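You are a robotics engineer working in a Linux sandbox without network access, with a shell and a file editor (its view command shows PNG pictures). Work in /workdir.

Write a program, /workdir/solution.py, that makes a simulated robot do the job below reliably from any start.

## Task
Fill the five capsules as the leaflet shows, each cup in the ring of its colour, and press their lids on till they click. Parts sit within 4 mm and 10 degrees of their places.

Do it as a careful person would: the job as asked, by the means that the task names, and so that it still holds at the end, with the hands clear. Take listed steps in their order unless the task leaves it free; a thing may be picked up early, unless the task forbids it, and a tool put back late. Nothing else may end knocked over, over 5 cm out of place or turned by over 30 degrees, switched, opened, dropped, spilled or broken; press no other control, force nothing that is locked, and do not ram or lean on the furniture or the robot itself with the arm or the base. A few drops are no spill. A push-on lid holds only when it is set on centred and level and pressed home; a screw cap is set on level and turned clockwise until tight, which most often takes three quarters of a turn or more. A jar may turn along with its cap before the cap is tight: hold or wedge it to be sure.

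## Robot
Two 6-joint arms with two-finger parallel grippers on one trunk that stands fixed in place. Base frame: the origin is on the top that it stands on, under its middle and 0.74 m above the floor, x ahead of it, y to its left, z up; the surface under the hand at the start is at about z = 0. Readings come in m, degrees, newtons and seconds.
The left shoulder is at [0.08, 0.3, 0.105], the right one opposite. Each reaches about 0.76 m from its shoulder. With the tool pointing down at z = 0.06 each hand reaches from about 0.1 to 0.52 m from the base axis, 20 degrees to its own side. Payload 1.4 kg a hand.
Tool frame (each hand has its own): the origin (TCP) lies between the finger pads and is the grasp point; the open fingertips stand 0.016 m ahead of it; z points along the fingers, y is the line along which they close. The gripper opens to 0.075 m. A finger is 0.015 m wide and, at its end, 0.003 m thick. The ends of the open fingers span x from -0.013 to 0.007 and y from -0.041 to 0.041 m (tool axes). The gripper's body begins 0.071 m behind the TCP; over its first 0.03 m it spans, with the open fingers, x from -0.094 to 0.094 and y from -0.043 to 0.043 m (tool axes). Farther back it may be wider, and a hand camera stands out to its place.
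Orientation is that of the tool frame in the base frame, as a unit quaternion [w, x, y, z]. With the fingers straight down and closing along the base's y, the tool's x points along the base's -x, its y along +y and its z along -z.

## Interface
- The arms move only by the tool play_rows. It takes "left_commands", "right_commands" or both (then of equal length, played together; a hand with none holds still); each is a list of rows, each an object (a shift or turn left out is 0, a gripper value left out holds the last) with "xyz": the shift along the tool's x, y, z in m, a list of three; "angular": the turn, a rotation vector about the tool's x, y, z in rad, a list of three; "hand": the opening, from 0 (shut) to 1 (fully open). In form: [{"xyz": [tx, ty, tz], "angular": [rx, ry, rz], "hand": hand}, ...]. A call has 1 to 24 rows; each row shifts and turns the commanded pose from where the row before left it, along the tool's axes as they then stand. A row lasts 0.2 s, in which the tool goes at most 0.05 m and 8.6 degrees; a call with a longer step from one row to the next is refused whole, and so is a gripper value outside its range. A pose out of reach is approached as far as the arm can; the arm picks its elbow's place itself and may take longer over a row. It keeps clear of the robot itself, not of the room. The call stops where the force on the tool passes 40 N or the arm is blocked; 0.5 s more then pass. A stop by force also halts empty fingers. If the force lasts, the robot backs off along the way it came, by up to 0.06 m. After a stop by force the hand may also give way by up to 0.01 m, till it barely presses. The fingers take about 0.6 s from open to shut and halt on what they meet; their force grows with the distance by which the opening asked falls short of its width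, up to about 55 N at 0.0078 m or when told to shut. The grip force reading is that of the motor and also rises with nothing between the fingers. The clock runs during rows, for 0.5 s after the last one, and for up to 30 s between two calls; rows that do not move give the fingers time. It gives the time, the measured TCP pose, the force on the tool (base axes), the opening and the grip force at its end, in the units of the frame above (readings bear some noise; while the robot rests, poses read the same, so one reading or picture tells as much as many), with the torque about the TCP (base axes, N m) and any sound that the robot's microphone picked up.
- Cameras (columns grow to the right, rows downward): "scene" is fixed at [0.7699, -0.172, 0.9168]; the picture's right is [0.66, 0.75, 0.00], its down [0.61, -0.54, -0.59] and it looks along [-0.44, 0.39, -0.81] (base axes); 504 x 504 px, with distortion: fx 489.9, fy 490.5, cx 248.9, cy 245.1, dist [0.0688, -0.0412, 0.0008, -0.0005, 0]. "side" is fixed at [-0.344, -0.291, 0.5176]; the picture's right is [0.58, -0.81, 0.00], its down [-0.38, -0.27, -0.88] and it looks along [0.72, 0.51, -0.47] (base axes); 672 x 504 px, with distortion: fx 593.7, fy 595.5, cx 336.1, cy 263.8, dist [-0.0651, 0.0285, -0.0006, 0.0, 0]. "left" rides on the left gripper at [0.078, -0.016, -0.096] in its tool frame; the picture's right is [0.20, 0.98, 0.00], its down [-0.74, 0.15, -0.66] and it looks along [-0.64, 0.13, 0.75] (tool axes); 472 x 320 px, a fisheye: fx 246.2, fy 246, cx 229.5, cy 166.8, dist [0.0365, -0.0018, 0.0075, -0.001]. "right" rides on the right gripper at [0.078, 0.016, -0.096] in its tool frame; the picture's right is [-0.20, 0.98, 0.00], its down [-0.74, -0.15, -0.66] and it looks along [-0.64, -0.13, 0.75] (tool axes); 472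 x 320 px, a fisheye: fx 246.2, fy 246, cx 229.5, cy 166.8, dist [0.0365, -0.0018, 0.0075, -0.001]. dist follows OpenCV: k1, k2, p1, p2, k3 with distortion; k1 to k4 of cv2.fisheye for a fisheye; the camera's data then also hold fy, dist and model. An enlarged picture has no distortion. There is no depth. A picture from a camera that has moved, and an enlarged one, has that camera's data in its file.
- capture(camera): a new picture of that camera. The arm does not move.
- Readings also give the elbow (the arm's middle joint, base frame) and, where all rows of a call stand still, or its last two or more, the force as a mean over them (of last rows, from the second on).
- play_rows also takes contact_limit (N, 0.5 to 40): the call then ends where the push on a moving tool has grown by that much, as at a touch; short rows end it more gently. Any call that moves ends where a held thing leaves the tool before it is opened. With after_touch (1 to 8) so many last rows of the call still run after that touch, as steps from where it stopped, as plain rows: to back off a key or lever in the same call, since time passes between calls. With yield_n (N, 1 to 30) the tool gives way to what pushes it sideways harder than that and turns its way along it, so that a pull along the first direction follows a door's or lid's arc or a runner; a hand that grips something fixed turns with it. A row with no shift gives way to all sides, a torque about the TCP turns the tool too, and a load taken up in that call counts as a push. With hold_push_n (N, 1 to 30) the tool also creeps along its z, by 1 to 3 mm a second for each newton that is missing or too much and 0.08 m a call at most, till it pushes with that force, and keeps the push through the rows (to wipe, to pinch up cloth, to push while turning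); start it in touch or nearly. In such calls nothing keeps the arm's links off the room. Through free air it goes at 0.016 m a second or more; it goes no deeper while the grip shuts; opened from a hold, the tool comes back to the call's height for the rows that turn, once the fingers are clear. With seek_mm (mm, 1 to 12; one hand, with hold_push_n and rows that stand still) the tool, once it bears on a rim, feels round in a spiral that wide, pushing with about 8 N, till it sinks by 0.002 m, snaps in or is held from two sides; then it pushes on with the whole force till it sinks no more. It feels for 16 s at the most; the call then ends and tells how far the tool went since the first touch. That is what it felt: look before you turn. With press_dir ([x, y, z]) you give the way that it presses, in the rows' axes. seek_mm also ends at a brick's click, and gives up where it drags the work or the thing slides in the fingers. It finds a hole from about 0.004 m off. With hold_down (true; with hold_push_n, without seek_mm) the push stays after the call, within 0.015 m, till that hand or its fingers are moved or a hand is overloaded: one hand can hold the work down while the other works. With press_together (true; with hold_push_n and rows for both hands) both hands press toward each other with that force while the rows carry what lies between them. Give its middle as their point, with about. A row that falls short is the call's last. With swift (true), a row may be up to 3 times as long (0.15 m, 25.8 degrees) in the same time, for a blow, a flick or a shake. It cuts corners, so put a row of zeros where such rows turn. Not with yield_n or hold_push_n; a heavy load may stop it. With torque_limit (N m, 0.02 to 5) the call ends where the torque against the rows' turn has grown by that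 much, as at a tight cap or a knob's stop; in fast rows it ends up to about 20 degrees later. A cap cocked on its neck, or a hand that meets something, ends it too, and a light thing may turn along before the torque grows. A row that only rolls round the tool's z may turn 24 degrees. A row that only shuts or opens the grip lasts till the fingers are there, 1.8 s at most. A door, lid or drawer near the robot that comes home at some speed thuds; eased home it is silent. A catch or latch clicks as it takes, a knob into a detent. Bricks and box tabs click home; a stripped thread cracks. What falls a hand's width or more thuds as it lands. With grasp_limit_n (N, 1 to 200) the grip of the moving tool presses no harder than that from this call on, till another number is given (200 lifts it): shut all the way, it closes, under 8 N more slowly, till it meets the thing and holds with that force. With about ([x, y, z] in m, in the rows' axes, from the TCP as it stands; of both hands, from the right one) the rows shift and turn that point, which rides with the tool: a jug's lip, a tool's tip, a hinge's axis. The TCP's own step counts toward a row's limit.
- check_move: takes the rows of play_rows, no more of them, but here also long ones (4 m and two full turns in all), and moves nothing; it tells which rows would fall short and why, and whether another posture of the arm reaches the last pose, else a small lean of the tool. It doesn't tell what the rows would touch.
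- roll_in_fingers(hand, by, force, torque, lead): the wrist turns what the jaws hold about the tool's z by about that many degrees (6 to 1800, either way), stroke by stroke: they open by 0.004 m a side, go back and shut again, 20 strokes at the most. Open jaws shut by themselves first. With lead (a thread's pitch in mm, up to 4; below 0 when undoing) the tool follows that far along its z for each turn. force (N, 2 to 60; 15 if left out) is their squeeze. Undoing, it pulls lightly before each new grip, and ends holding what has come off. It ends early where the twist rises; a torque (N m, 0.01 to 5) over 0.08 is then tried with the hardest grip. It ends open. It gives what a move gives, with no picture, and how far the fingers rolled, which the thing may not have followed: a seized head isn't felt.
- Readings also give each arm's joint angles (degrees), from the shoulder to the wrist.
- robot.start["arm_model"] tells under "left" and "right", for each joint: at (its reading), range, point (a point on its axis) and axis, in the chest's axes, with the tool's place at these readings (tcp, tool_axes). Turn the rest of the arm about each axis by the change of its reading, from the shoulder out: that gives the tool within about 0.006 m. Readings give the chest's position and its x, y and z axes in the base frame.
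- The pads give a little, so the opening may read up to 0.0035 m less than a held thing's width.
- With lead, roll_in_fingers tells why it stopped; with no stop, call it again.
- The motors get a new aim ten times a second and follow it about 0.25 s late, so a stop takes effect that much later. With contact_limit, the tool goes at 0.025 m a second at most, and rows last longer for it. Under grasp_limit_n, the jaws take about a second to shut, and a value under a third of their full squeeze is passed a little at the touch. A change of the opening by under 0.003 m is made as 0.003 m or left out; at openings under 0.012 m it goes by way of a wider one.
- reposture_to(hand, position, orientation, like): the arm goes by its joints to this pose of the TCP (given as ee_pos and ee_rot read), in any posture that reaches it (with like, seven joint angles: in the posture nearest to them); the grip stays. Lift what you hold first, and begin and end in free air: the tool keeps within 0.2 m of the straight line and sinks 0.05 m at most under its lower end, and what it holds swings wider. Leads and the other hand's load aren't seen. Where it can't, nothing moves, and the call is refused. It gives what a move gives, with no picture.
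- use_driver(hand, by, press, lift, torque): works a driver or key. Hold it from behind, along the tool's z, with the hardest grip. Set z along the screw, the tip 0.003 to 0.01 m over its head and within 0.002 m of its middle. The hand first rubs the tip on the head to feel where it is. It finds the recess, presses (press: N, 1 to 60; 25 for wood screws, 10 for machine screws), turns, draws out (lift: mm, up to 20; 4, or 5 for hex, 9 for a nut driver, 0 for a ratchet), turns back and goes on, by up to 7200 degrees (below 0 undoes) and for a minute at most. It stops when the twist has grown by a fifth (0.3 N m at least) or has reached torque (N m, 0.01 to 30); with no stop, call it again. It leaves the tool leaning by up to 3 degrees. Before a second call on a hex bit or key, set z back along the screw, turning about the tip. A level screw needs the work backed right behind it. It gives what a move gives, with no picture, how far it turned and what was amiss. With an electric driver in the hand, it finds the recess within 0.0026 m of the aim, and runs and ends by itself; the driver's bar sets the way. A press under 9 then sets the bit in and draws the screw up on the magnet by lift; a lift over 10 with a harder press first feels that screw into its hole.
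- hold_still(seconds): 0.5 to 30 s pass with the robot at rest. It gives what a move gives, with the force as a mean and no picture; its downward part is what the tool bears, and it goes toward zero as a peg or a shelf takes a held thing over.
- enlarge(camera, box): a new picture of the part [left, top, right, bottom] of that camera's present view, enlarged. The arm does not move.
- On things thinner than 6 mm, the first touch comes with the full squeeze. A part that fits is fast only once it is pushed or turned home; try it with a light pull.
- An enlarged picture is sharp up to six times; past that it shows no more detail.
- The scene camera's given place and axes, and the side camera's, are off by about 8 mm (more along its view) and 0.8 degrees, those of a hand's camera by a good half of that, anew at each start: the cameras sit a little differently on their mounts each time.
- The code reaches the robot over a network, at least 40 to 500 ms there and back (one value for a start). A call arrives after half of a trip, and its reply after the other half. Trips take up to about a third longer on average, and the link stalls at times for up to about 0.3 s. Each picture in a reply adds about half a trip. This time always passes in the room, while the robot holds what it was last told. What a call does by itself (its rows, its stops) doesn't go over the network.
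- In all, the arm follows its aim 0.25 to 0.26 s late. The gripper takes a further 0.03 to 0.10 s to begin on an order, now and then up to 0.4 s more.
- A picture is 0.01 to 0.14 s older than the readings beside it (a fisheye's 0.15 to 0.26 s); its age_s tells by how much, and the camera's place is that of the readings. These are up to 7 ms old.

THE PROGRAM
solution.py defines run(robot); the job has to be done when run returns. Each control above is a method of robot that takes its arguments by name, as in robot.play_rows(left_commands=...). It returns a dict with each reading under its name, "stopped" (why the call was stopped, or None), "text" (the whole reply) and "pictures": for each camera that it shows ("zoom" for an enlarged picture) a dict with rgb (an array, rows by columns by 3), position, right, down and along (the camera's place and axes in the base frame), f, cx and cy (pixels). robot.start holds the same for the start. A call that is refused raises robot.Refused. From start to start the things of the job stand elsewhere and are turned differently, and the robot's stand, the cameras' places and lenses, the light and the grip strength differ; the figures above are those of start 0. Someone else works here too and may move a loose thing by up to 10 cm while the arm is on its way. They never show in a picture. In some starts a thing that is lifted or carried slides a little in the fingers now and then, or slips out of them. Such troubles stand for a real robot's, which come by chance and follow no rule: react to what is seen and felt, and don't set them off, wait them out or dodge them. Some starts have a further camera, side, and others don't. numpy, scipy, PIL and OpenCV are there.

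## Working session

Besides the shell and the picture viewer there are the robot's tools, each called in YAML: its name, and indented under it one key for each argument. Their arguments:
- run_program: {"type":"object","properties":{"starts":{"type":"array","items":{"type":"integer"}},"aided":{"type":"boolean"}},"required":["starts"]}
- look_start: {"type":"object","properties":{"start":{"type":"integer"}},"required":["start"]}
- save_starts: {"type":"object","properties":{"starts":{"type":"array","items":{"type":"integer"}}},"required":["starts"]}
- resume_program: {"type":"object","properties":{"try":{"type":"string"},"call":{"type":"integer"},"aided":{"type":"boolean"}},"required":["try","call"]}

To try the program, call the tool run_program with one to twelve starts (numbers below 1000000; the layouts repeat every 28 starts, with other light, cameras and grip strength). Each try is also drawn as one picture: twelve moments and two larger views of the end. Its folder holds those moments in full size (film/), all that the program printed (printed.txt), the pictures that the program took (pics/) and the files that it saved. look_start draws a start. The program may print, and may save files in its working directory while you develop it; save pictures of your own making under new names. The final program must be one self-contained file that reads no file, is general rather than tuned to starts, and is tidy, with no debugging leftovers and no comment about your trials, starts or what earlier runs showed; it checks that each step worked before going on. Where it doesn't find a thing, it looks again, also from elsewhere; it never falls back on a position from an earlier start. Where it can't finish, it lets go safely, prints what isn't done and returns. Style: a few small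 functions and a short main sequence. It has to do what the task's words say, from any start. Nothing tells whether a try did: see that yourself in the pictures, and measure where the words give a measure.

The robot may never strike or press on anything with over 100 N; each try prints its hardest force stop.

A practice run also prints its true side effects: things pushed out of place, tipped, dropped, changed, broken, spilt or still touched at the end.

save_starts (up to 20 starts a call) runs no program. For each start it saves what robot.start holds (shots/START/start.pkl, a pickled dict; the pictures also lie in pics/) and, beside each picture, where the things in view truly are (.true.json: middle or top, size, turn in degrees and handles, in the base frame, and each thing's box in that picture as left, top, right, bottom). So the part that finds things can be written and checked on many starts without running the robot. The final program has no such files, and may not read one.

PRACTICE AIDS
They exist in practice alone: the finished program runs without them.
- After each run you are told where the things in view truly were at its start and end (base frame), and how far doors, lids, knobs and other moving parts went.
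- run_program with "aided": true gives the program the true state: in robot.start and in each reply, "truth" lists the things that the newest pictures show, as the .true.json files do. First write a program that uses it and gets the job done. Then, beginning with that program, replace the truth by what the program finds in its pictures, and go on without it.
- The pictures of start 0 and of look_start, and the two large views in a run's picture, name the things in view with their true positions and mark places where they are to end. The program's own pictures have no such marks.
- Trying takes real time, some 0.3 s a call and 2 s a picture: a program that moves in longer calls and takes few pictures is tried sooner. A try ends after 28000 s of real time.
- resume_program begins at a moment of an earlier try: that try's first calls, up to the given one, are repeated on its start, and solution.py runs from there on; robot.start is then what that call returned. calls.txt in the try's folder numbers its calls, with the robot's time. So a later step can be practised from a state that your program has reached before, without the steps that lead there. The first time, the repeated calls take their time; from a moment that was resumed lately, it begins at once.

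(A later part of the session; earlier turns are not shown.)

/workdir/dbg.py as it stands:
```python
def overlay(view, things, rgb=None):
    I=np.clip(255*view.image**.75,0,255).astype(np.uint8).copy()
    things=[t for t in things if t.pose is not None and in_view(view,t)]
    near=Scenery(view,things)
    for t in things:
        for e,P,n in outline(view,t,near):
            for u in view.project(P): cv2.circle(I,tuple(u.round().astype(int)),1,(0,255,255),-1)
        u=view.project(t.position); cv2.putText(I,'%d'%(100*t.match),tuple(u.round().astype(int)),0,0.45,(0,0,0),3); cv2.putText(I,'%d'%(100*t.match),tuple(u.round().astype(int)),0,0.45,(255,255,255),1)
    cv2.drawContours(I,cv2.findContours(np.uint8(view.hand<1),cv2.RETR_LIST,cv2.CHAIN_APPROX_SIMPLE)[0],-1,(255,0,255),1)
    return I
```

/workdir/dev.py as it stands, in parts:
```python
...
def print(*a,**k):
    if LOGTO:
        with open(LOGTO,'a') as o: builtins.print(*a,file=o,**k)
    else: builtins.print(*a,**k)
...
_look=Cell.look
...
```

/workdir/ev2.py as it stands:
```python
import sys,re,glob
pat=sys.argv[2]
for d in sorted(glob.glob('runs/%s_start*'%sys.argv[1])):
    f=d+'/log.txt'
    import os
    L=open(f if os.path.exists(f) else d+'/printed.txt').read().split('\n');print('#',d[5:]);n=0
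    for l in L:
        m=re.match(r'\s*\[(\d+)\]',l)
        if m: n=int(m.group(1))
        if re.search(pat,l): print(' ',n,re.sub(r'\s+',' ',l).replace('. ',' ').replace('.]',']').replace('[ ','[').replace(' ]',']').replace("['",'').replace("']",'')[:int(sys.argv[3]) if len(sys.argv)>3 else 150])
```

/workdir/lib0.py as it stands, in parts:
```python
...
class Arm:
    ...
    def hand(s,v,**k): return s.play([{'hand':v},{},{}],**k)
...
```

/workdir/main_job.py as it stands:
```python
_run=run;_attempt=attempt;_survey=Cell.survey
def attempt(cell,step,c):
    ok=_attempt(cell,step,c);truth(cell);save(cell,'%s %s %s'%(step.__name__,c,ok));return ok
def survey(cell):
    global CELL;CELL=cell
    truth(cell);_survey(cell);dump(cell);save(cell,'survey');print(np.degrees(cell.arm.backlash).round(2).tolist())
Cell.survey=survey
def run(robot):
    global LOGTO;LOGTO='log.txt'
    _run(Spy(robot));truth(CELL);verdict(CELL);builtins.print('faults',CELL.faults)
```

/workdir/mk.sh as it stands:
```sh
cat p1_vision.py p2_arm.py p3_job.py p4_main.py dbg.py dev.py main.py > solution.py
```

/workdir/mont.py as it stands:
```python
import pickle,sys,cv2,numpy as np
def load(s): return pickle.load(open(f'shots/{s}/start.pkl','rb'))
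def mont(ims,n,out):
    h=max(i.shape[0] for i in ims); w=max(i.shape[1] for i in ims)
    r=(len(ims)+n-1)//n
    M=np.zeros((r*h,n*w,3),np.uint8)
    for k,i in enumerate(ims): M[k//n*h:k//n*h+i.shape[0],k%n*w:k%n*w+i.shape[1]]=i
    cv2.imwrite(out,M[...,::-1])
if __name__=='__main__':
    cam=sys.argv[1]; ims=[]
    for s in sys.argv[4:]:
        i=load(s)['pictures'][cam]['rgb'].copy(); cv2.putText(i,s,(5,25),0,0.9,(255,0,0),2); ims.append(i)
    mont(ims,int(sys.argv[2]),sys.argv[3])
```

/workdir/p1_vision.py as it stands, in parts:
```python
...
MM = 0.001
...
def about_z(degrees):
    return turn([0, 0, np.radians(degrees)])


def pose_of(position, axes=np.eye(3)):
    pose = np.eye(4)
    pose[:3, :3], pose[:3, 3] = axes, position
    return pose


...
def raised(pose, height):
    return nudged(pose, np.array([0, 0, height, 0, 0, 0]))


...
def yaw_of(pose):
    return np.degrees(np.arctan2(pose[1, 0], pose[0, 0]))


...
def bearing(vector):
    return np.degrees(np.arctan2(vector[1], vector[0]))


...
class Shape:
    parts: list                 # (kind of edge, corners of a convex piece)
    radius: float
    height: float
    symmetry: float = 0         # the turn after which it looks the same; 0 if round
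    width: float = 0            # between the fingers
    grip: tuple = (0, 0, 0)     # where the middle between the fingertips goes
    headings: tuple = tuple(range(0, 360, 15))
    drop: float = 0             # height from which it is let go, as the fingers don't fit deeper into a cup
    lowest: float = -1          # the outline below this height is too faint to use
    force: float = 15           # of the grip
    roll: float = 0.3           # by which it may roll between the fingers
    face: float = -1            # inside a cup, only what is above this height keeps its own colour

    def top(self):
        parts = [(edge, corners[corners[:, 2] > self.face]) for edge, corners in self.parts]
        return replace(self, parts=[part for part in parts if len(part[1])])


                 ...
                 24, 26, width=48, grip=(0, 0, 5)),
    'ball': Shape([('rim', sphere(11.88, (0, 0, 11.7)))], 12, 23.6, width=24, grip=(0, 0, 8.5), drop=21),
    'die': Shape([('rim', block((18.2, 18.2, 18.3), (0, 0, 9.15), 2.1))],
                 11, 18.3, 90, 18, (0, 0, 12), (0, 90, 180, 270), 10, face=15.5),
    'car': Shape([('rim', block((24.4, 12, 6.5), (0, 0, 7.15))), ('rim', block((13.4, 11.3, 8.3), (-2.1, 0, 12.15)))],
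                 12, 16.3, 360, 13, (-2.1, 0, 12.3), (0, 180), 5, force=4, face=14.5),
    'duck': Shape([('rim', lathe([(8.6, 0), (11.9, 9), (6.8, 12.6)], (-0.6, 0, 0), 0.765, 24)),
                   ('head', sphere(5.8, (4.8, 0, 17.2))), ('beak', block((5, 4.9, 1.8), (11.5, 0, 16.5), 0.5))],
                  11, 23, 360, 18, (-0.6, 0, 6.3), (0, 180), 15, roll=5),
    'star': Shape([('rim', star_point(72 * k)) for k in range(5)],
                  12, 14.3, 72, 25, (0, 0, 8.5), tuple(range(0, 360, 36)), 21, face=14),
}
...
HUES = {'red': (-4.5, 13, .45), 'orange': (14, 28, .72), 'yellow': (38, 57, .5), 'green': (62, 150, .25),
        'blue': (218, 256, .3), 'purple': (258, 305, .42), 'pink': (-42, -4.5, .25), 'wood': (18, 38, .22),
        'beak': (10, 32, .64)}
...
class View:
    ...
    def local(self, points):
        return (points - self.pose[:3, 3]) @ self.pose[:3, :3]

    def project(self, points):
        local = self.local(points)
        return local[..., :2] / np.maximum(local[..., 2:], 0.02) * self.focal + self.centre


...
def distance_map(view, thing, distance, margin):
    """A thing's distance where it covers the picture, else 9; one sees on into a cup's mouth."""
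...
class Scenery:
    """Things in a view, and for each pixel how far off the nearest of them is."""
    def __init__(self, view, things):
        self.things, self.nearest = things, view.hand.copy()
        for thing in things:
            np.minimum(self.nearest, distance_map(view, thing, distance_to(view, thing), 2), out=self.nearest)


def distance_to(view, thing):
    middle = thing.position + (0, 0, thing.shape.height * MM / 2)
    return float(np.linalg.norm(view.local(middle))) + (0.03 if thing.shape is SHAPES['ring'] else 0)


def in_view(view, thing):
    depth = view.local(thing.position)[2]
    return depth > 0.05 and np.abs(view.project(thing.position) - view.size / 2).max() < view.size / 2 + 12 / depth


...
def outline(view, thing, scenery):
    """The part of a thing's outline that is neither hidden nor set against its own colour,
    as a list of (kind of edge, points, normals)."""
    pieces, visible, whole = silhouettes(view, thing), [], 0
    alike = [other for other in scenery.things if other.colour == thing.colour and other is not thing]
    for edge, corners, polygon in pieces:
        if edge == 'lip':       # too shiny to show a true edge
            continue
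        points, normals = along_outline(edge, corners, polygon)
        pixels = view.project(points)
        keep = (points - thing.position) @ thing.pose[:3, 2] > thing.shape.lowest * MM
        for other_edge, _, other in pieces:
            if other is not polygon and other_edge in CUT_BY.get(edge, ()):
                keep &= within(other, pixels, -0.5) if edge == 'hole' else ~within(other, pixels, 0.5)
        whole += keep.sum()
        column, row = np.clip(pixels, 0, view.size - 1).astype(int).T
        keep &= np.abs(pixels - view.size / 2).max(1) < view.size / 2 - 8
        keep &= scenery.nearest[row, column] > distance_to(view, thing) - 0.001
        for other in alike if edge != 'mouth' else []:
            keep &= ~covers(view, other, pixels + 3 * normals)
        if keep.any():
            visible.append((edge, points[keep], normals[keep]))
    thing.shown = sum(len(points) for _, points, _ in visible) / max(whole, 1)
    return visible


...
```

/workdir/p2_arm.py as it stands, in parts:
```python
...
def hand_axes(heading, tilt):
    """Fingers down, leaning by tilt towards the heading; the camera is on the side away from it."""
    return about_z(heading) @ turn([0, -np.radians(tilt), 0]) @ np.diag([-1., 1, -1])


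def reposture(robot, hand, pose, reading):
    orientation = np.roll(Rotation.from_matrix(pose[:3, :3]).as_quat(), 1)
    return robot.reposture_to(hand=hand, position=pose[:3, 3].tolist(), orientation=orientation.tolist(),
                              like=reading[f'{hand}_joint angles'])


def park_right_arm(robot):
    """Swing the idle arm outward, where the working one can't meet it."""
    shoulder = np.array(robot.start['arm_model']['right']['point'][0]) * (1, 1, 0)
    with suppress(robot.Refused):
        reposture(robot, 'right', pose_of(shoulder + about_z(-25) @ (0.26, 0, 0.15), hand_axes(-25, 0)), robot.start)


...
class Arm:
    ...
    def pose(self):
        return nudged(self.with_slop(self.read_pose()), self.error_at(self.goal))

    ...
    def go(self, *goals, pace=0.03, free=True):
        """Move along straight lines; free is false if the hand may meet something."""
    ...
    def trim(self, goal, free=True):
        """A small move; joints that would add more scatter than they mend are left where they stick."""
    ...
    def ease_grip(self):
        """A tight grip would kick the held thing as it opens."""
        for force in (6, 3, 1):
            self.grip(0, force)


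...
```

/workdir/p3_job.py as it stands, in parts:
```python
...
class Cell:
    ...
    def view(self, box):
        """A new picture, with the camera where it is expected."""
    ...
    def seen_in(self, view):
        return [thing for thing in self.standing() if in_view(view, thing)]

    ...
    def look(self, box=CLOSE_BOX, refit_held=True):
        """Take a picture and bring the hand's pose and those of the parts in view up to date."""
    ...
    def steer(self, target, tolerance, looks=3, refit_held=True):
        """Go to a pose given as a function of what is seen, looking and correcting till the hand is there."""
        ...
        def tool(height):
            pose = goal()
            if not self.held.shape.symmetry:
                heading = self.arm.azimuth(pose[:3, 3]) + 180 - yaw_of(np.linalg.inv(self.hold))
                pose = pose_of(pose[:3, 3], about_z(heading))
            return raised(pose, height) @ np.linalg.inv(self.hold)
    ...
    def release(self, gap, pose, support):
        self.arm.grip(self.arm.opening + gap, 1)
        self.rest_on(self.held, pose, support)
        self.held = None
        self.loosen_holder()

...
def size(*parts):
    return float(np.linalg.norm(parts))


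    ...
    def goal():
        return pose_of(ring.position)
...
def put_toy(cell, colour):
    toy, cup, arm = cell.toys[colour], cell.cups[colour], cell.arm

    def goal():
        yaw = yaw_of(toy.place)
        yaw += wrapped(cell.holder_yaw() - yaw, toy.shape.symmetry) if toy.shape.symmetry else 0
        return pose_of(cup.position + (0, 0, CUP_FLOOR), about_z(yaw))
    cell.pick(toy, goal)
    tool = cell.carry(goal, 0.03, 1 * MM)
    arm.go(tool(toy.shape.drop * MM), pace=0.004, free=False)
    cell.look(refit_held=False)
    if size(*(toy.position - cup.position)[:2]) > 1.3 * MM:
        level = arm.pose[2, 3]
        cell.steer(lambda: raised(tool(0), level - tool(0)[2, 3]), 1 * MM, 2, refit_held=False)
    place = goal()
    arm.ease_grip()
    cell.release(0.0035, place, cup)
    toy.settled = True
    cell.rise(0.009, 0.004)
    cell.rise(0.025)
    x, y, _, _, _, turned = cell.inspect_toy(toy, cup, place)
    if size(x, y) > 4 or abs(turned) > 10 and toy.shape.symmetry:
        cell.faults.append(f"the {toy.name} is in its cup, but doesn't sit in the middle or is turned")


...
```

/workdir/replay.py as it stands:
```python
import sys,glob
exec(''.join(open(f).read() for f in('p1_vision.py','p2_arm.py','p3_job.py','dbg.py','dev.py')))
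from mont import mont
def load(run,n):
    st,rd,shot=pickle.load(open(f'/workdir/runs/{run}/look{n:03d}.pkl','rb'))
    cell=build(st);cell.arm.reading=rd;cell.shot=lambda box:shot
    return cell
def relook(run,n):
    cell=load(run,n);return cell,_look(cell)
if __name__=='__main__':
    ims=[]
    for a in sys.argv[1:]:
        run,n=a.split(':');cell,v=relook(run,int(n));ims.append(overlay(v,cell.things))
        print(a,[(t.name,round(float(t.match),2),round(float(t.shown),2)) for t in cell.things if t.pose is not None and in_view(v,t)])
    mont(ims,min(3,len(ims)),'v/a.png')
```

```bash
cd /workdir && cat > t40.py <<'E'
# distribution of match per kind of thing, over stored looks
import sys;sys.argv=sys.argv[:1]+sys.argv[1:]
from replay import *
import replay,re,builtins,collections
from multiprocessing import Pool
def one(a):
    run,n,thr=a
    replay.HUES['purple']=(258,305,thr)
    try:
        cell=load(run,n)
        if cell.toys['red'].pose is None or cell.toys['red'].settled: return
        v=cell.view(None);t=cell.toys['red']
        if not in_view(v,t): return
        cell.search_doubtful=lambda v:False
        _look(cell)
        return (t.match,run,n) if t.shown>.6 and size(*v.local(t.position))<.2 else None
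    except Trouble: return
if __name__=='__main__':
    L=[(f.split('/')[1],int(f[-7:-4])) for f in sorted(glob.glob('runs/03[04]_*/look*.pkl')+glob.glob('runs/029_*/look*.pkl')) if 230<int(f[-7:-4])<360]
    with Pool(4) as p:
        for thr in(.42,.3):
            R=sorted(r for r in p.map(one,[(*a,thr) for a in L]) if r)
            builtins.print(thr,len(R),np.percentile([r[0]*100 for r in R],[0,5,25,50]),[('%.2f'%m,r[4:],n) for m,r,n in R[:6]])
E
export OMP_NUM_THREADS=1; nproc; time python3 t40.py
```

```text
1multiprocessing.pool.RemoteTraceback: 
"""
Traceback (most recent call last):
  File "/workdir/t40.py", line 15, in one
    _look(cell)
    ^^^^^
NameError: name '_look' is not defined. Did you mean: 'look'?
"""

The above exception was the direct cause of the following exception:

Traceback (most recent call last):
  File "/workdir/t40.py", line 22, in <module>
    R=sorted(r for r in p.map(one,[(*a,thr) for a in L]) if r)
                        ~~~~~^^^^^^^^^^^^^^^^^^^^^^^^^^^
NameError: name '_look' is not defined

real	0m2.008s
user	0m2.918s
sys	0m0.470s
```

```bash
cd /workdir && sed -i 's/        _look(cell)/        replay._look(cell)/' t40.py; export OMP_NUM_THREADS=1; time python3 t40.py
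```

```text
0.42 179 [45.1 61.4 80.2 90.6] [('0.45', 'start17', 290), ('0.54', 'start17', 292), ('0.56', 'start18', 315), ('0.56', 'start20', 356), ('0.57', 'start31', 341), ('0.58', 'start35', 306)]
0.3 176 [46.2 66.  87.2 93.3] [('0.46', 'start17', 290), ('0.54', 'start17', 292), ('0.56', 'start18', 315), ('0.56', 'start20', 356), ('0.60', 'start20', 355), ('0.60', 'start35', 306)]
real	0m59.141s
user	1m51.058s
sys	0m3.573s
```

```bash
cd /workdir && export OMP_NUM_THREADS=1; python3 - <<'E'
import replay,builtins
from replay import *
for thr in(.42,.3):
  for n in (320,331,334,339):
    replay.HUES['purple']=(258,305,thr)
    cell=load('034_start31',n);t=cell.toys['red'];cell.search_doubtful=lambda v:False
    v=replay._look(cell);builtins.print(thr,n,'%.2f %.2f %.2f'%(t.match,t.shown,t.cover),yaw_of(t.pose).round(),size(*v.local(t.position)))
E
```

```text
0.42 320 0.00 0.00 0.00 -135.0 0.1508467946809925
0.42 331 0.84 1.00 0.85 -135.0 0.15135553900012658
0.42 334 0.66 1.00 0.69 -135.0 0.14220360407311472
0.42 339 0.68 1.00 0.67 -135.0 0.14287978960271697
0.3 320 0.00 0.00 0.00 -135.0 0.15082845641672674
0.3 331 0.95 1.00 0.94 -135.0 0.15133586501358134
0.3 334 0.83 1.00 0.85 -135.0 0.1421677907625082
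0.3 339 0.82 1.00 0.87 -135.0 0.14283458187899156
```

```bash
cd /workdir && export OMP_NUM_THREADS=1; python3 - <<'E'
import replay,builtins
from replay import *
P=builtins.print
cell=load('034_start31',320);t=cell.toys['red'];P(t.match,t.shown,t.pose.round(3).tolist())
_e=replay.edge_terms
def e(view,thing,sc,reach):
    r=_e(view,thing,sc,reach)
    if thing is t: P(reach,'%.2f %.2f'%(t.match,t.shown),(t.position*1e3).round(1),np.isfinite(r).all())
    return r
replay.edge_terms=e
v=replay._look(cell);P(t.match,t.shown)
sc=Scenery(v,cell.seen_in(v));P([(x.name,round(distance_to(v,x),4)) for x in sc.things]);u=v.project(t.position).astype(int);P(u,sc.nearest[u[1],u[0]],v.hand[u[1],u[0]],len(outline(v,t,sc)))
E
```

```text
0.8767123167573656 1.0 [[-0.704, 0.71, -0.0, 0.245], [-0.71, -0.704, -0.0, -0.045], [-0.0, 0.0, 1.0, 0.006], [0.0, 0.0, 0.0, 1.0]]
16 0.30 1.00 [245.3 -45.1   6. ] True
12 0.00 0.00 [245.3 -45.2   6. ] True
8 0.84 1.00 [245.3 -45.1   6. ] True
6 0.00 0.00 [245.3 -45.2   6. ] True
4 0.00 0.00 [245.3 -45.1   6. ] True
3 0.00 0.00 [245.3 -45.1   6. ] True
3 0.00 0.00 [245.3 -45.1   6. ] True
0.0 0.0
[('lid', 0.0951), ('lid', 0.1042), ('lid', 0.1222), ('lid', 0.1999), ('star', 0.1462)]
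[245 240] 0.14622086 9.0 5
```

```bash
cd /workdir && python3 - <<'E'
def edit(f,*pairs):
    s=open(f).read()
    for a,b in pairs:
        assert s.count(a)==1,(a,s.count(a))
        s=s.replace(a,b)
    open(f,'w').write(s)
edit('p1_vision.py',
('''        self.things, self.nearest = things, view.hand.copy()
        for thing in things:
            np.minimum(self.nearest, distance_map(view, thing, distance_to(view, thing), 2), out=self.nearest)
''','''        self.distances, self.nearest = {thing: distance_to(view, thing) for thing in things}, view.hand.copy()
        for thing, distance in self.distances.items():
            np.minimum(self.nearest, distance_map(view, thing, distance, 2), out=self.nearest)
'''),
('for other in scenery.things if','for other in scenery.distances if'),
('> distance_to(view, thing) - 0.001','> scenery.distances.get(thing, distance_to(view, thing)) - 0.001'),
('(258, 305, .42)','(258, 305, .3)'),
("    drop: float = 0             # height from which it is let go, as the fingers don't fit deeper into a cup",
 "    drop: float = 0             # over a cup's floor where the fingers fit no deeper; below 0 it is set down"),
('grip=(0, 0, 8.5), drop=21)','grip=(0, 0, 8.5), drop=18)'),
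('(0, 0, 12), (0, 90, 180, 270), 10,','(0, 0, 13.5), (0, 90, 180, 270), -1,'),
('(-2.1, 0, 12.3), (0, 180), 5,','(-1.5, 0, 12.3), (0, 180), -1,'),
('(0, 180), 15, roll=5','(0, 180), 12, roll=5'),
('(0, 0, 8.5), tuple(range(0, 360, 36)), 21,','(0, 0, 9), tuple(range(0, 360, 36)), 17.5,'))
edit('p2_arm.py',
('''    """Swing the idle arm outward, where the working one can't meet it."""
    shoulder = np.array(robot.start['arm_model']['right']['point'][0]) * (1, 1, 0)
    with suppress(robot.Refused):
        reposture(robot, 'right', pose_of(shoulder + about_z(-25) @ (0.26, 0, 0.15), hand_axes(-25, 0)), robot.start)
''','''    """If the idle arm is turned in towards the work, draw it back and then turn it straight ahead."""
    shoulder = np.array(robot.start['arm_model']['right']['point'][0]) * (1, 1, 0)
    azimuth = bearing(robot.start['right_ee_pos'] - shoulder)
    for heading in (azimuth, 0) if azimuth > 5 else ():
        with suppress(robot.Refused):
            pose = pose_of(shoulder + about_z(heading) @ (0.225, 0, 0.135), hand_axes(heading, 0))
            reposture(robot, 'right', pose, robot.start)
'''))
edit('p3_job.py',
('''    arm.go(tool(toy.shape.drop * MM), pace=0.004, free=False)
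    cell.look(refit_held=False)
    if size(*(toy.position - cup.position)[:2]) > 1.3 * MM:
        level = arm.pose[2, 3]
        cell.steer(lambda: raised(tool(0), level - tool(0)[2, 3]), 1 * MM, 2, refit_held=False)
    place = goal()
    arm.ease_grip()
    cell.release(0.0035, place, cup)
''','''    hover = max(toy.shape.drop + 2, 4) * MM
    arm.go(tool(hover), pace=0.004, free=False)
    cell.look(refit_held=False)
    if distance(tool(hover), arm.pose) > 1.1 * MM:
        cell.steer(lambda: tool(hover), 0.8 * MM, 2, refit_held=False)
    place = goal()
    arm.trim(tool(toy.shape.drop * MM), free=False)
    arm.ease_grip()
    cell.release(0.0032, place, cup)
'''))
E
sed -i 's/near=Scenery/near=Scenery/' dbg.py; grep -n "scenery.things\|sc.things" *.py | grep -v "^solution\|^t[0-9]"; cp main_job.py main.py; sh mk.sh; python3 -c "import solution"
```

```text
(no output)
```

run_program:
  starts: [37,39,42,49,50,32]
  aided: true

```text
start 37: the program ran to its end; ended at 1229 s after 747 calls; force stops 0; side effects: none; picture: runs/038_start37/film.png
truly, at the start (base frame, m): capsule holder middle [0.368, 0.141, 0.024], turned -135.0 degrees; green capsule cup middle [0.54, 0.367, 0.021], turned -135.0 degrees; toy duck middle [0.549, 0.269, 0.017], turned -135.0 degrees; pink capsule cup middle [0.637, 0.357, 0.021], turned -135.0 degrees; toy die middle [0.284, 0.004, 0.015], turned -135.0 degrees; blue capsule cup middle [0.583, 0.411, 0.021], turned -135.0 degrees; toy car middle [0.506, 0.226, 0.014], turned -135.0 degrees; red capsule cup middle [0.452, 0.279, 0.021], turned -135.0 degrees; star eraser middle [0.241, -0.041, 0.014], turned -135.0 degrees; yellow capsule cup middle [0.496, 0.323, 0.021], turned -135.0 degrees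; bouncy ball middle [0.593, 0.313, 0.017], turned -135.0 degrees; clear capsule lid middle [0.152, -0.128, 0.019], turned -135.0 degrees; clear capsule lid middle [0.23, 0.057, 0.019], turned -135.0 degrees; clear capsule lid middle [0.186, 0.013, 0.019], turned -135.0 degrees; clear capsule lid middle [0.142, -0.03, 0.019], turned -135.0 degrees; clear capsule lid middle [0.098, -0.074, 0.019], turned -135.0 degrees
truly, at the end (base frame, m): capsule holder middle [0.368, 0.141, 0.024], turned -135.0 degrees; green capsule cup middle [0.438, 0.167, 0.043], turned -166.0 degrees; toy duck middle [0.437, 0.165, 0.042], turned -135.0 degrees; pink capsule cup middle [0.389, 0.119, 0.043], turned -165.0 degrees; toy die middle [0.389, 0.118, 0.04], turned -136.0 degrees; blue capsule cup middle [0.343, 0.072, 0.043], turned 165.0 degrees; toy car middle [0.344, 0.072, 0.039], turned -134.0 degrees; red capsule cup middle [0.37, 0.187, 0.043], turned -158.0 degrees; star eraser middle [0.37, 0.186, 0.039], turned -137.0 degrees; yellow capsule cup middle [0.544, 0.314, 0.021], turned 105.0 degrees; bouncy ball middle [0.543, 0.31, 0.021], turned 16.0 degrees; clear capsule lid middle [0.389, 0.119, 0.065], turned -91.0 degrees; clear capsule lid middle [0.23, 0.057, 0.019], turned -135.0 degrees; clear capsule lid middle [0.37, 0.187, 0.065], turned -61.0 degrees; clear capsule lid middle [0.343, 0.072, 0.065], turned -89.0 degrees; clear capsule lid middle [0.438, 0.167, 0.065], turned -65.0 degrees
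faults ['yellow capsule: the toy is not in', 'yellow capsule: the lid is not pressed on']

start 39: the program ran to its end; ended at 1271 s after 937 calls; force stops 0; side effects: none; picture: runs/038_start39/film.png
truly, at the start (base frame, m): capsule holder middle [0.368, 0.141, 0.024], turned -135.0 degrees; green capsule cup middle [0.54, 0.367, 0.021], turned -135.0 degrees; toy duck middle [0.549, 0.269, 0.017], turned -135.0 degrees; pink capsule cup middle [0.637, 0.357, 0.021], turned -135.0 degrees; toy die middle [0.284, 0.004, 0.015], turned -135.0 degrees; blue capsule cup middle [0.583, 0.411, 0.021], turned -135.0 degrees; toy car middle [0.506, 0.226, 0.014], turned -135.0 degrees; red capsule cup middle [0.452, 0.279, 0.021], turned -135.0 degrees; star eraser middle [0.241, -0.041, 0.014], turned -135.0 degrees; yellow capsule cup middle [0.496, 0.323, 0.021], turned -135.0 degrees; bouncy ball middle [0.593, 0.313, 0.017], turned -135.0 degrees; clear capsule lid middle [0.152, -0.128, 0.019], turned -135.0 degrees; clear capsule lid middle [0.23, 0.057, 0.019], turned -135.0 degrees; clear capsule lid middle [0.186, 0.013, 0.019], turned -135.0 degrees; clear capsule lid middle [0.142, -0.03, 0.019], turned -135.0 degrees; clear capsule lid middle [0.098, -0.074, 0.019], turned -135.0 degrees
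truly, at the end (base frame, m): 
faults ['yellow capsule: the toy is not in', 'yellow capsule: the lid is not pressed on']

start 42: the program ran to its end; ended at 1579 s after 1014 calls; force stops 0; side effects: none; picture: runs/038_start42/film.png
truly, at the start (base frame, m): capsule holder middle [0.368, 0.141, 0.024], turned -135.0 degrees; green capsule cup middle [0.54, 0.367, 0.021], turned -135.0 degrees; toy duck middle [0.549, 0.269, 0.017], turned -135.0 degrees; pink capsule cup middle [0.637, 0.357, 0.021], turned -135.0 degrees; toy die middle [0.284, 0.004, 0.015], turned -135.0 degrees; blue capsule cup middle [0.583, 0.411, 0.021], turned -135.0 degrees; toy car middle [0.506, 0.226, 0.014], turned -135.0 degrees; red capsule cup middle [0.452, 0.279, 0.021], turned -135.0 degrees; star eraser middle [0.241, -0.041, 0.014], turned -135.0 degrees; yellow capsule cup middle [0.496, 0.323, 0.021], turned -135.0 degrees; bouncy ball middle [0.593, 0.313, 0.017], turned -135.0 degrees; clear capsule lid middle [0.152, -0.128, 0.019], turned -135.0 degrees; clear capsule lid middle [0.23, 0.057, 0.019], turned -135.0 degrees; clear capsule lid middle [0.186, 0.013, 0.019], turned -135.0 degrees; clear capsule lid middle [0.142, -0.03, 0.019], turned -135.0 degrees; clear capsule lid middle [0.098, -0.074, 0.019], turned -135.0 degrees
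truly, at the end (base frame, m): capsule holder middle [0.367, 0.141, 0.024], turned -135.0 degrees; green capsule cup middle [0.507, 0.227, 0.037], turned -161.0 degrees; toy duck middle [0.506, 0.225, 0.036], turned -142.0 degrees; pink capsule cup middle [0.389, 0.12, 0.043], turned -164.0 degrees; toy die middle [0.387, 0.12, 0.04], turned -136.0 degrees; blue capsule cup middle [0.342, 0.072, 0.043], turned 170.0 degrees; toy car middle [0.506, 0.226, 0.014], turned -135.0 degrees; red capsule cup middle [0.37, 0.187, 0.043], turned -155.0 degrees; star eraser middle [0.37, 0.188, 0.039], turned -135.0 degrees; yellow capsule cup middle [0.321, 0.139, 0.043], turned -165.0 degrees; bouncy ball middle [0.32, 0.14, 0.042], turned -172.0 degrees; clear capsule lid middle [0.389, 0.12, 0.065], turned -85.0 degrees; clear capsule lid middle [0.23, 0.057, 0.019], turned -135.0 degrees; clear capsule lid middle [0.321, 0.139, 0.065], turned -79.0 degrees; clear capsule lid middle [0.37, 0.187, 0.065], turned -65.0 degrees; clear capsule lid middle [0.438, 0.167, 0.041], turned -68.0 degrees
faults ["the duck is in its cup, but doesn't sit in the middle or is turned", 'blue capsule: the toy is not in', 'blue capsule: the lid is not pressed on', 'green capsule: the lid is not pressed on']

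start 49: the program ran to its end; ended at 2036 s after 1146 calls; force stops 0; side effects: none; picture: runs/038_start49/film.png
truly, at the start (base frame, m): capsule holder middle [0.368, 0.141, 0.024], turned -135.0 degrees; green capsule cup middle [0.54, 0.367, 0.021], turned -135.0 degrees; toy duck middle [0.549, 0.269, 0.017], turned -135.0 degrees; pink capsule cup middle [0.637, 0.357, 0.021], turned -135.0 degrees; toy die middle [0.284, 0.004, 0.015], turned -135.0 degrees; blue capsule cup middle [0.583, 0.411, 0.021], turned -135.0 degrees; toy car middle [0.506, 0.226, 0.014], turned -135.0 degrees; red capsule cup middle [0.452, 0.279, 0.021], turned -135.0 degrees; star eraser middle [0.241, -0.041, 0.014], turned -135.0 degrees; yellow capsule cup middle [0.496, 0.323, 0.021], turned -135.0 degrees; bouncy ball middle [0.593, 0.313, 0.017], turned -135.0 degrees; clear capsule lid middle [0.152, -0.128, 0.019], turned -135.0 degrees; clear capsule lid middle [0.23, 0.057, 0.019], turned -135.0 degrees; clear capsule lid middle [0.186, 0.013, 0.019], turned -135.0 degrees; clear capsule lid middle [0.142, -0.03, 0.019], turned -135.0 degrees; clear capsule lid middle [0.098, -0.074, 0.019], turned -135.0 degrees
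truly, at the end (base frame, m): capsule holder middle [0.367, 0.142, 0.024], turned -135.0 degrees; green capsule cup middle [0.437, 0.168, 0.043], turned -162.0 degrees; toy duck middle [0.438, 0.166, 0.042], turned -135.0 degrees; pink capsule cup middle [0.389, 0.12, 0.043], turned -167.0 degrees; toy die middle [0.388, 0.12, 0.04], turned -134.0 degrees; blue capsule cup middle [0.341, 0.072, 0.043], turned 169.0 degrees; toy car middle [0.34, 0.071, 0.039], turned -135.0 degrees; red capsule cup middle [0.493, 0.232, 0.021], turned 20.0 degrees; star eraser middle [0.494, 0.235, 0.014], turned -37.0 degrees; yellow capsule cup middle [0.121, 0.049, 0.015], turned 8.0 degrees; bouncy ball middle [0.207, 0.192, 0.011], turned -137.0 degrees; clear capsule lid middle [0.389, 0.12, 0.065], turned -89.0 degrees; clear capsule lid middle [0.23, 0.057, 0.019], turned -135.0 degrees; clear capsule lid middle [0.186, 0.013, 0.019], turned -135.0 degrees; clear capsule lid middle [0.341, 0.072, 0.065], turned -80.0 degrees; clear capsule lid middle [0.437, 0.168, 0.065], turned -66.0 degrees
faults ['yellow capsule: the toy is not in', 'yellow capsule: the lid is not pressed on', 'red capsule: the toy is not in', 'red capsule: the lid is not pressed on']

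start 50: the program ran to its end; ended at 872 s after 577 calls; force stops 0; side effects: none; picture: runs/038_start50/film.png
truly, at the start (base frame, m): capsule holder middle [0.368, 0.141, 0.024], turned -135.0 degrees; green capsule cup middle [0.54, 0.367, 0.021], turned -135.0 degrees; toy duck middle [0.549, 0.269, 0.017], turned -135.0 degrees; pink capsule cup middle [0.637, 0.357, 0.021], turned -135.0 degrees; toy die middle [0.284, 0.004, 0.015], turned -135.0 degrees; blue capsule cup middle [0.583, 0.411, 0.021], turned -135.0 degrees; toy car middle [0.506, 0.226, 0.014], turned -135.0 degrees; red capsule cup middle [0.452, 0.279, 0.021], turned -135.0 degrees; star eraser middle [0.241, -0.041, 0.014], turned -135.0 degrees; yellow capsule cup middle [0.496, 0.323, 0.021], turned -135.0 degrees; bouncy ball middle [0.593, 0.313, 0.017], turned -135.0 degrees; clear capsule lid middle [0.152, -0.128, 0.019], turned -135.0 degrees; clear capsule lid middle [0.23, 0.057, 0.019], turned -135.0 degrees; clear capsule lid middle [0.186, 0.013, 0.019], turned -135.0 degrees; clear capsule lid middle [0.142, -0.03, 0.019], turned -135.0 degrees; clear capsule lid middle [0.098, -0.074, 0.019], turned -135.0 degrees
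truly, at the end (base frame, m): capsule holder middle [0.368, 0.142, 0.024], turned -135.0 degrees; green capsule cup middle [0.438, 0.168, 0.043], turned -169.0 degrees; toy duck middle [0.437, 0.166, 0.042], turned -137.0 degrees; pink capsule cup middle [0.389, 0.119, 0.043], turned -169.0 degrees; toy die middle [0.388, 0.119, 0.04], turned -134.0 degrees; blue capsule cup middle [0.342, 0.072, 0.043], turned 177.0 degrees; toy car middle [0.342, 0.071, 0.039], turned -134.0 degrees; red capsule cup middle [0.37, 0.187, 0.043], turned -157.0 degrees; star eraser middle [0.369, 0.187, 0.039], turned -136.0 degrees; yellow capsule cup middle [0.322, 0.14, 0.043], turned -168.0 degrees; bouncy ball middle [0.322, 0.14, 0.042], turned -171.0 degrees; clear capsule lid middle [0.389, 0.119, 0.065], turned -83.0 degrees; clear capsule lid middle [0.322, 0.14, 0.065], turned -109.0 degrees; clear capsule lid middle [0.37, 0.187, 0.065], turned -66.0 degrees; clear capsule lid middle [0.342, 0.072, 0.065], turned -86.0 degrees; clear capsule lid middle [0.438, 0.168, 0.065], turned -67.0 degrees
faults []

start 32: the program ran to its end; ended at 1487 s after 858 calls; force stops 0; side effects: none; picture: runs/038_start32/film.png
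truly, at the start (base frame, m): capsule holder middle [0.368, 0.141, 0.024], turned -135.0 degrees; green capsule cup middle [0.54, 0.367, 0.021], turned -135.0 degrees; toy duck middle [0.549, 0.269, 0.017], turned -135.0 degrees; pink capsule cup middle [0.637, 0.357, 0.021], turned -135.0 degrees; toy die middle [0.284, 0.004, 0.015], turned -135.0 degrees; blue capsule cup middle [0.583, 0.411, 0.021], turned -135.0 degrees; toy car middle [0.506, 0.226, 0.014], turned -135.0 degrees; red capsule cup middle [0.452, 0.279, 0.021], turned -135.0 degrees; star eraser middle [0.241, -0.041, 0.014], turned -135.0 degrees; yellow capsule cup middle [0.496, 0.323, 0.021], turned -135.0 degrees; bouncy ball middle [0.593, 0.313, 0.017], turned -135.0 degrees; clear capsule lid middle [0.152, -0.128, 0.019], turned -135.0 degrees; clear capsule lid middle [0.23, 0.057, 0.019], turned -135.0 degrees; clear capsule lid middle [0.186, 0.013, 0.019], turned -135.0 degrees; clear capsule lid middle [0.142, -0.03, 0.019], turned -135.0 degrees; clear capsule lid middle [0.098, -0.074, 0.019], turned -135.0 degrees
truly, at the end (base frame, m): capsule holder middle [0.367, 0.142, 0.024], turned -135.0 degrees; green capsule cup middle [0.437, 0.168, 0.043], turned -155.0 degrees; toy duck middle [0.437, 0.166, 0.042], turned -137.0 degrees; pink capsule cup middle [0.389, 0.121, 0.043], turned -165.0 degrees; toy die middle [0.388, 0.12, 0.04], turned -131.0 degrees; blue capsule cup middle [0.341, 0.072, 0.043], turned 171.0 degrees; toy car middle [0.341, 0.071, 0.039], turned -135.0 degrees; red capsule cup middle [0.588, 0.329, 0.021], turned -111.0 degrees; star eraser middle [0.594, 0.325, 0.017], turned -102.0 degrees; yellow capsule cup middle [0.321, 0.139, 0.043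], turned -169.0 degrees; bouncy ball middle [0.318, 0.134, 0.043], turned -90.0 degrees; clear capsule lid middle [0.389, 0.121, 0.065], turned -88.0 degrees; clear capsule lid middle [0.23, 0.057, 0.019], turned -135.0 degrees; clear capsule lid middle [0.321, 0.139, 0.065], turned -77.0 degrees; clear capsule lid middle [0.341, 0.072, 0.065], turned -84.0 degrees; clear capsule lid middle [0.437, 0.168, 0.065], turned -65.0 degrees
faults ["the ball is in its cup, but doesn't sit in the middle or is turned", 'red capsule: the toy is not in', 'red capsule: the lid is not pressed on']
```

```bash
cd /workdir && python3 ev2.py 038 "^(set_cup|put_toy|close_caps|TROUBLE|Stopped)|TEXT.*(leant|stopped|thud)" 200; python3 ev5.py 038 all; python3 ev3.py 038 | cut -c1-125
```

```text
# 038_start32
  341 put_toy, red: the star isn't where it was
  341 TROUBLE call 341 held None tool [403.6 167.1 120.5] opening 0.0267
  354 put_toy, red: the star isn't where it was
  354 TROUBLE call 354 held None tool [493.2 214.2 130.9] opening 0.0287
  383 put_toy, red: the star isn't where it was
  383 TROUBLE call 383 held None tool [240 -140.5 133.3] opening 0.0305
  418 put_toy, yellow: a part has moved
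  418 TROUBLE call 418 held None tool [588.9 305.1 32.1] opening 0.035
  560 put_toy, red: the star can't be found
  560 TROUBLE call 560 held None tool [567.8 354.2 132.9] opening 0.0253
  621 put_toy, red: the star can't be found
  621 TROUBLE call 621 held None tool [168 -108.6 129.2] opening 0.0335
  682 put_toy, red: the star can't be found
  682 TROUBLE call 682 held None tool [569.2 350.8 132] opening 0.0414
# 038_start37
  433 put_toy, yellow: the ball isn't where it was
  433 TROUBLE call 433 held None tool [344.9 121.2 117.8] opening 0.0238
  492 put_toy, yellow: the ball can't be reached
  492 TROUBLE call 492 held None tool [549.2 300.9 134] opening 0.0283
  498 put_toy, yellow: the ball can't be reached
  498 TROUBLE call 498 held None tool [550.1 299.6 130.3] opening 0.0288
  505 put_toy, yellow: the ball can't be reached
  505 TROUBLE call 505 held None tool [550.3 300.1 130.3] opening 0.029
  552 put_toy, yellow: the ball can't be reached
  552 TROUBLE call 552 held None tool [548.6 301.6 132.5] opening 0.0294
  558 put_toy, yellow: the ball can't be reached
  558 TROUBLE call 558 held None tool [549 302.2 131.3] opening 0.0297
# 038_start39
  429 put_toy, yellow: the ball isn't where it was
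  429 TROUBLE call 429 held None tool [351.4 119.3 119.3] opening 0.0256
  491 put_toy, yellow: the ball can't be found
  491 TROUBLE call 491 held None tool [566.8 347 125.4] opening 0.0302
  552 put_toy, yellow: the ball can't be found
  552 TROUBLE call 552 held None tool [166.2 -105.3 130.8] opening 0.0312
  614 put_toy, yellow: the ball can't be found
  614 TROUBLE call 614 held None tool [566 348 126] opening 0.0391
  675 put_toy, yellow: the ball can't be found
  675 TROUBLE call 675 held None tool [168.9 -102.9 130.5] opening 0.0471
  736 put_toy, yellow: the ball can't be found
  736 TROUBLE call 736 held None tool [565.9 346.7 124.8] opening 0.0551
# 038_start42
  259 put_toy, pink: a part has moved
  259 TROUBLE call 259 held None tool [282.4 2.2 46] opening 0.0213
  274 put_toy, pink: the die isn't where it was
  274 TROUBLE call 274 held None tool [227.4 -10.8 57] opening 0.0232
  289 put_toy, pink: the die isn't where it was
  289 TROUBLE call 289 held None tool [229.1 -15.2 57.7] opening 0.0238
  299 put_toy, blue: the car isn't where it was
  299 TROUBLE call 299 held None tool [506.4 216.4 118] opening 0.0241
  334 put_toy, blue: the car can't be reached
  334 TROUBLE call 334 held None tool [446.9 203.6 129.7] opening 0.0232
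  340 put_toy, blue: the car can't be reached
  340 TROUBLE call 340 held None tool [446.7 203.3 129.6] opening 0.0243
  479 put_toy, blue: the car isn't where it was
  479 TROUBLE call 479 held None tool [538.6 33 132.5] opening 0.0236
  529 put_toy, blue: the car can't be reached
  529 TROUBLE call 529 held None tool [542.5 179.2 125.3] opening 0.0256
  535 put_toy, blue: the car can't be reached
  535 TROUBLE call 535 held None tool [540.7 180.2 132.8] opening 0.0236
  568 close_capsule, green: the lid isn't where it was
  568 TROUBLE call 568 held None tool [437.2 159.4 111.7] opening 0.0532
  629 close_capsule, green: the lid can't be found
  629 TROUBLE call 629 held None tool [164.2 -63 132.3] opening 0.0612
  690 close_capsule, green: the lid can't be found
  690 TROUBLE call 690 held None tool [570.5 298.2 130.6] opening 0.0692
  882 close_capsule, green: the lid can't be found
  882 TROUBLE call 882 held None tool [570.6 297.3 128.6] opening 0.0
  943 close_capsule, green: the lid can't be found
  943 TROUBLE call 943 held None tool [165 -62.9 129.2] opening 0.008
  1004 close_capsule, green: the lid can't be found
  1004 TROUBLE call 1004 held None tool [572 297.4 129.7] opening 0.016
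# 038_start49
  377 put_toy, red: the star isn't where it was
  377 TROUBLE call 377 held None tool [409.3 164.1 120] opening 0.0268
  439 put_toy, red: the star can't be found
  439 TROUBLE call 439 held None tool [162.9 -130.9 129.8] opening 0.0296
  500 put_toy, red: the star can't be found
  500 TROUBLE call 500 held None tool [566.5 366.3 135.2] opening 0.0376
  553 put_toy, yellow: the ball isn't where it was
  553 TROUBLE call 553 held None tool [356.7 111.1 118.4] opening 0.0244
  615 put_toy, yellow: the ball can't be found
  615 TROUBLE call 615 held None tool [569.9 369.2 131.1] opening 0.0304
  628 put_toy, yellow: the ball isn't where it was
  628 TROUBLE call 628 held None tool [550.7 301.7 131.8] opening 0.0308
  690 put_toy, red: the star can't be found
  690 TROUBLE call 690 held None tool [162.9 -131.9 131.2] opening 0.0388
  751 put_toy, red: the star can't be found
  751 TROUBLE call 751 held None tool [565.4 366.1 130.7] opening 0.0468
  812 put_toy, red: the star can't be found
  812 TROUBLE call 812 held None tool [162.7 -133.7 130.1] opening 0.0548
  874 put_toy, yellow: the ball can't be found
  874 TROUBLE call 874 held None tool [564.1 366.8 127.2] opening 0.0628
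  935 put_toy, yellow: the ball can't be found
  935 TROUBLE call 935 held None tool [164.4 -132.1 131.3] opening 0.0708
  996 put_toy, yellow: the ball can't be found
  996 TROUBLE call 996 held None tool [568.3 367.7 133.3] opening 0.0748
# 038_start50
038_start32 snaps [730, 770, 809, 850]
   duck 237(-1,-1 y-2)
   die  265(-1,+0 y+0) 271(-2,+0 y+4)
   car  303(+0,-1 y+0)
   star 337(+0,-1 y+0) 395(+0,+0 y-10) 407(+0,-1 y-10 t10 cup t10) 410(+0,+0 y-10 t14 cup t14) 411(+0,+0 y-10 t17 cup t17) 413(+2,+3 y-4 t38 cup t36)
   ball 498(-4,+2 y+0 cup t4) 499(-3,-5 y+0 cup t4) 716(+0,-3 y+0) 838(-2,-3 y+0) 848(-3,-5 y+0)
038_start37 snaps [613, 657, 696, 739]
   duck 245(-1,-1 y+1 t2 cup t2)
   die  276(-1,+0 y+0) 284(+0,-2 y-2)
   car  323(-1,-3 y-1) 325(-1,+1 y-1) 328(+1,+0 y+0)
   star 372(+0,+0 y-1)
   ball 429(-7,-1 y+0 cup t5)
038_start39 snaps [780, 835, 885, 929]
   duck 262(-1,-2 y+1 t3 cup t3) 263(-1,-2 y+0)
   die  297(+0,+0 y+0) 301(+1,+0 y+3)
   car  336(-1,+1 y+0 t4) 338(+0,+0 y+2)
   star 380(+1,+0 y-6)
   ball 425(-1,+0 y+0)
038_start42 snaps [742, 781, 822]
   duck 247(-1,-2 y-3 t3 cup t3)
   die  441(-1,+0 y+0) 729(-1,+1 y+0 t3 cup t3) 730(-2,+0 y+0)
   car  
   star 373(+0,+0 y-1 t2 cup t2)
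   ball 412(-1,+1 y+0)
038_start49 snaps [1059, 1100, 1138]
   duck 259(+1,-2 y+0)
   die  290(-1,+0 y+0)
   car  327(+1,-2 y+0) 329(-1,-1 y+0)
   star 373(+1,-1 y+1 t2 cup t2)
   ball 549(-2,+1 y+0)
038_start50 snaps [419, 459, 498, 534, 569]
   duck 244(-1,-2 y-2)
   die  269(-2,+0 y+0) 273(+0,+0 y-1) 275(-1,+0 y+2)
   car  297(-1,-1 y+0) 307(+1,-1 y+1)
   star 338(+0,-1 y-1)
   ball 376(+0,+0 y+0)
duck
  038_32  236 est(-0.0,-0.7,14.1) y-0 | held (-1,-1) z57 y-2 t1    | after (-1,-1) z42 y-2 t0    | insp (-1.5,-2.2) y-2 m1.00
  038_37  244 est(+0.1,-0.4,13.6) y-0 | held (-1,-1) z52 y+0 t1    | after (-1,-1) z42 y+1 t0    | insp (-1.5,-1.9) y+1 m1.00
  038_39  261 est(+0.3,-0.2,14.2) y-1 | held (-1,-1) z53 y+2 t1    | after (-1,-2) z42 y+0 t0    | insp (-1.4,-2.8) y+0 m1.00Traceback (most recent call last):
  File "/workdir/ev3.py", line 27, in <module>
    print('  %-7s %3d est(%+.1f,%+.1f,%.1f) y%+.0f | held %-22s| after %-22s| insp %s'%(r['run'],r['n'],*e[:3],w(e[5],SY[k]),f(r['held']),f(r['after']),'(%+.1f,%+.1f) y%+.0f m%.2f'%(*i[:2],w(i[5],SY[k]),i[6]) if i else '?'))
                                                                                                                                                                                               ~^^^
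IndexError: list index out of range
```

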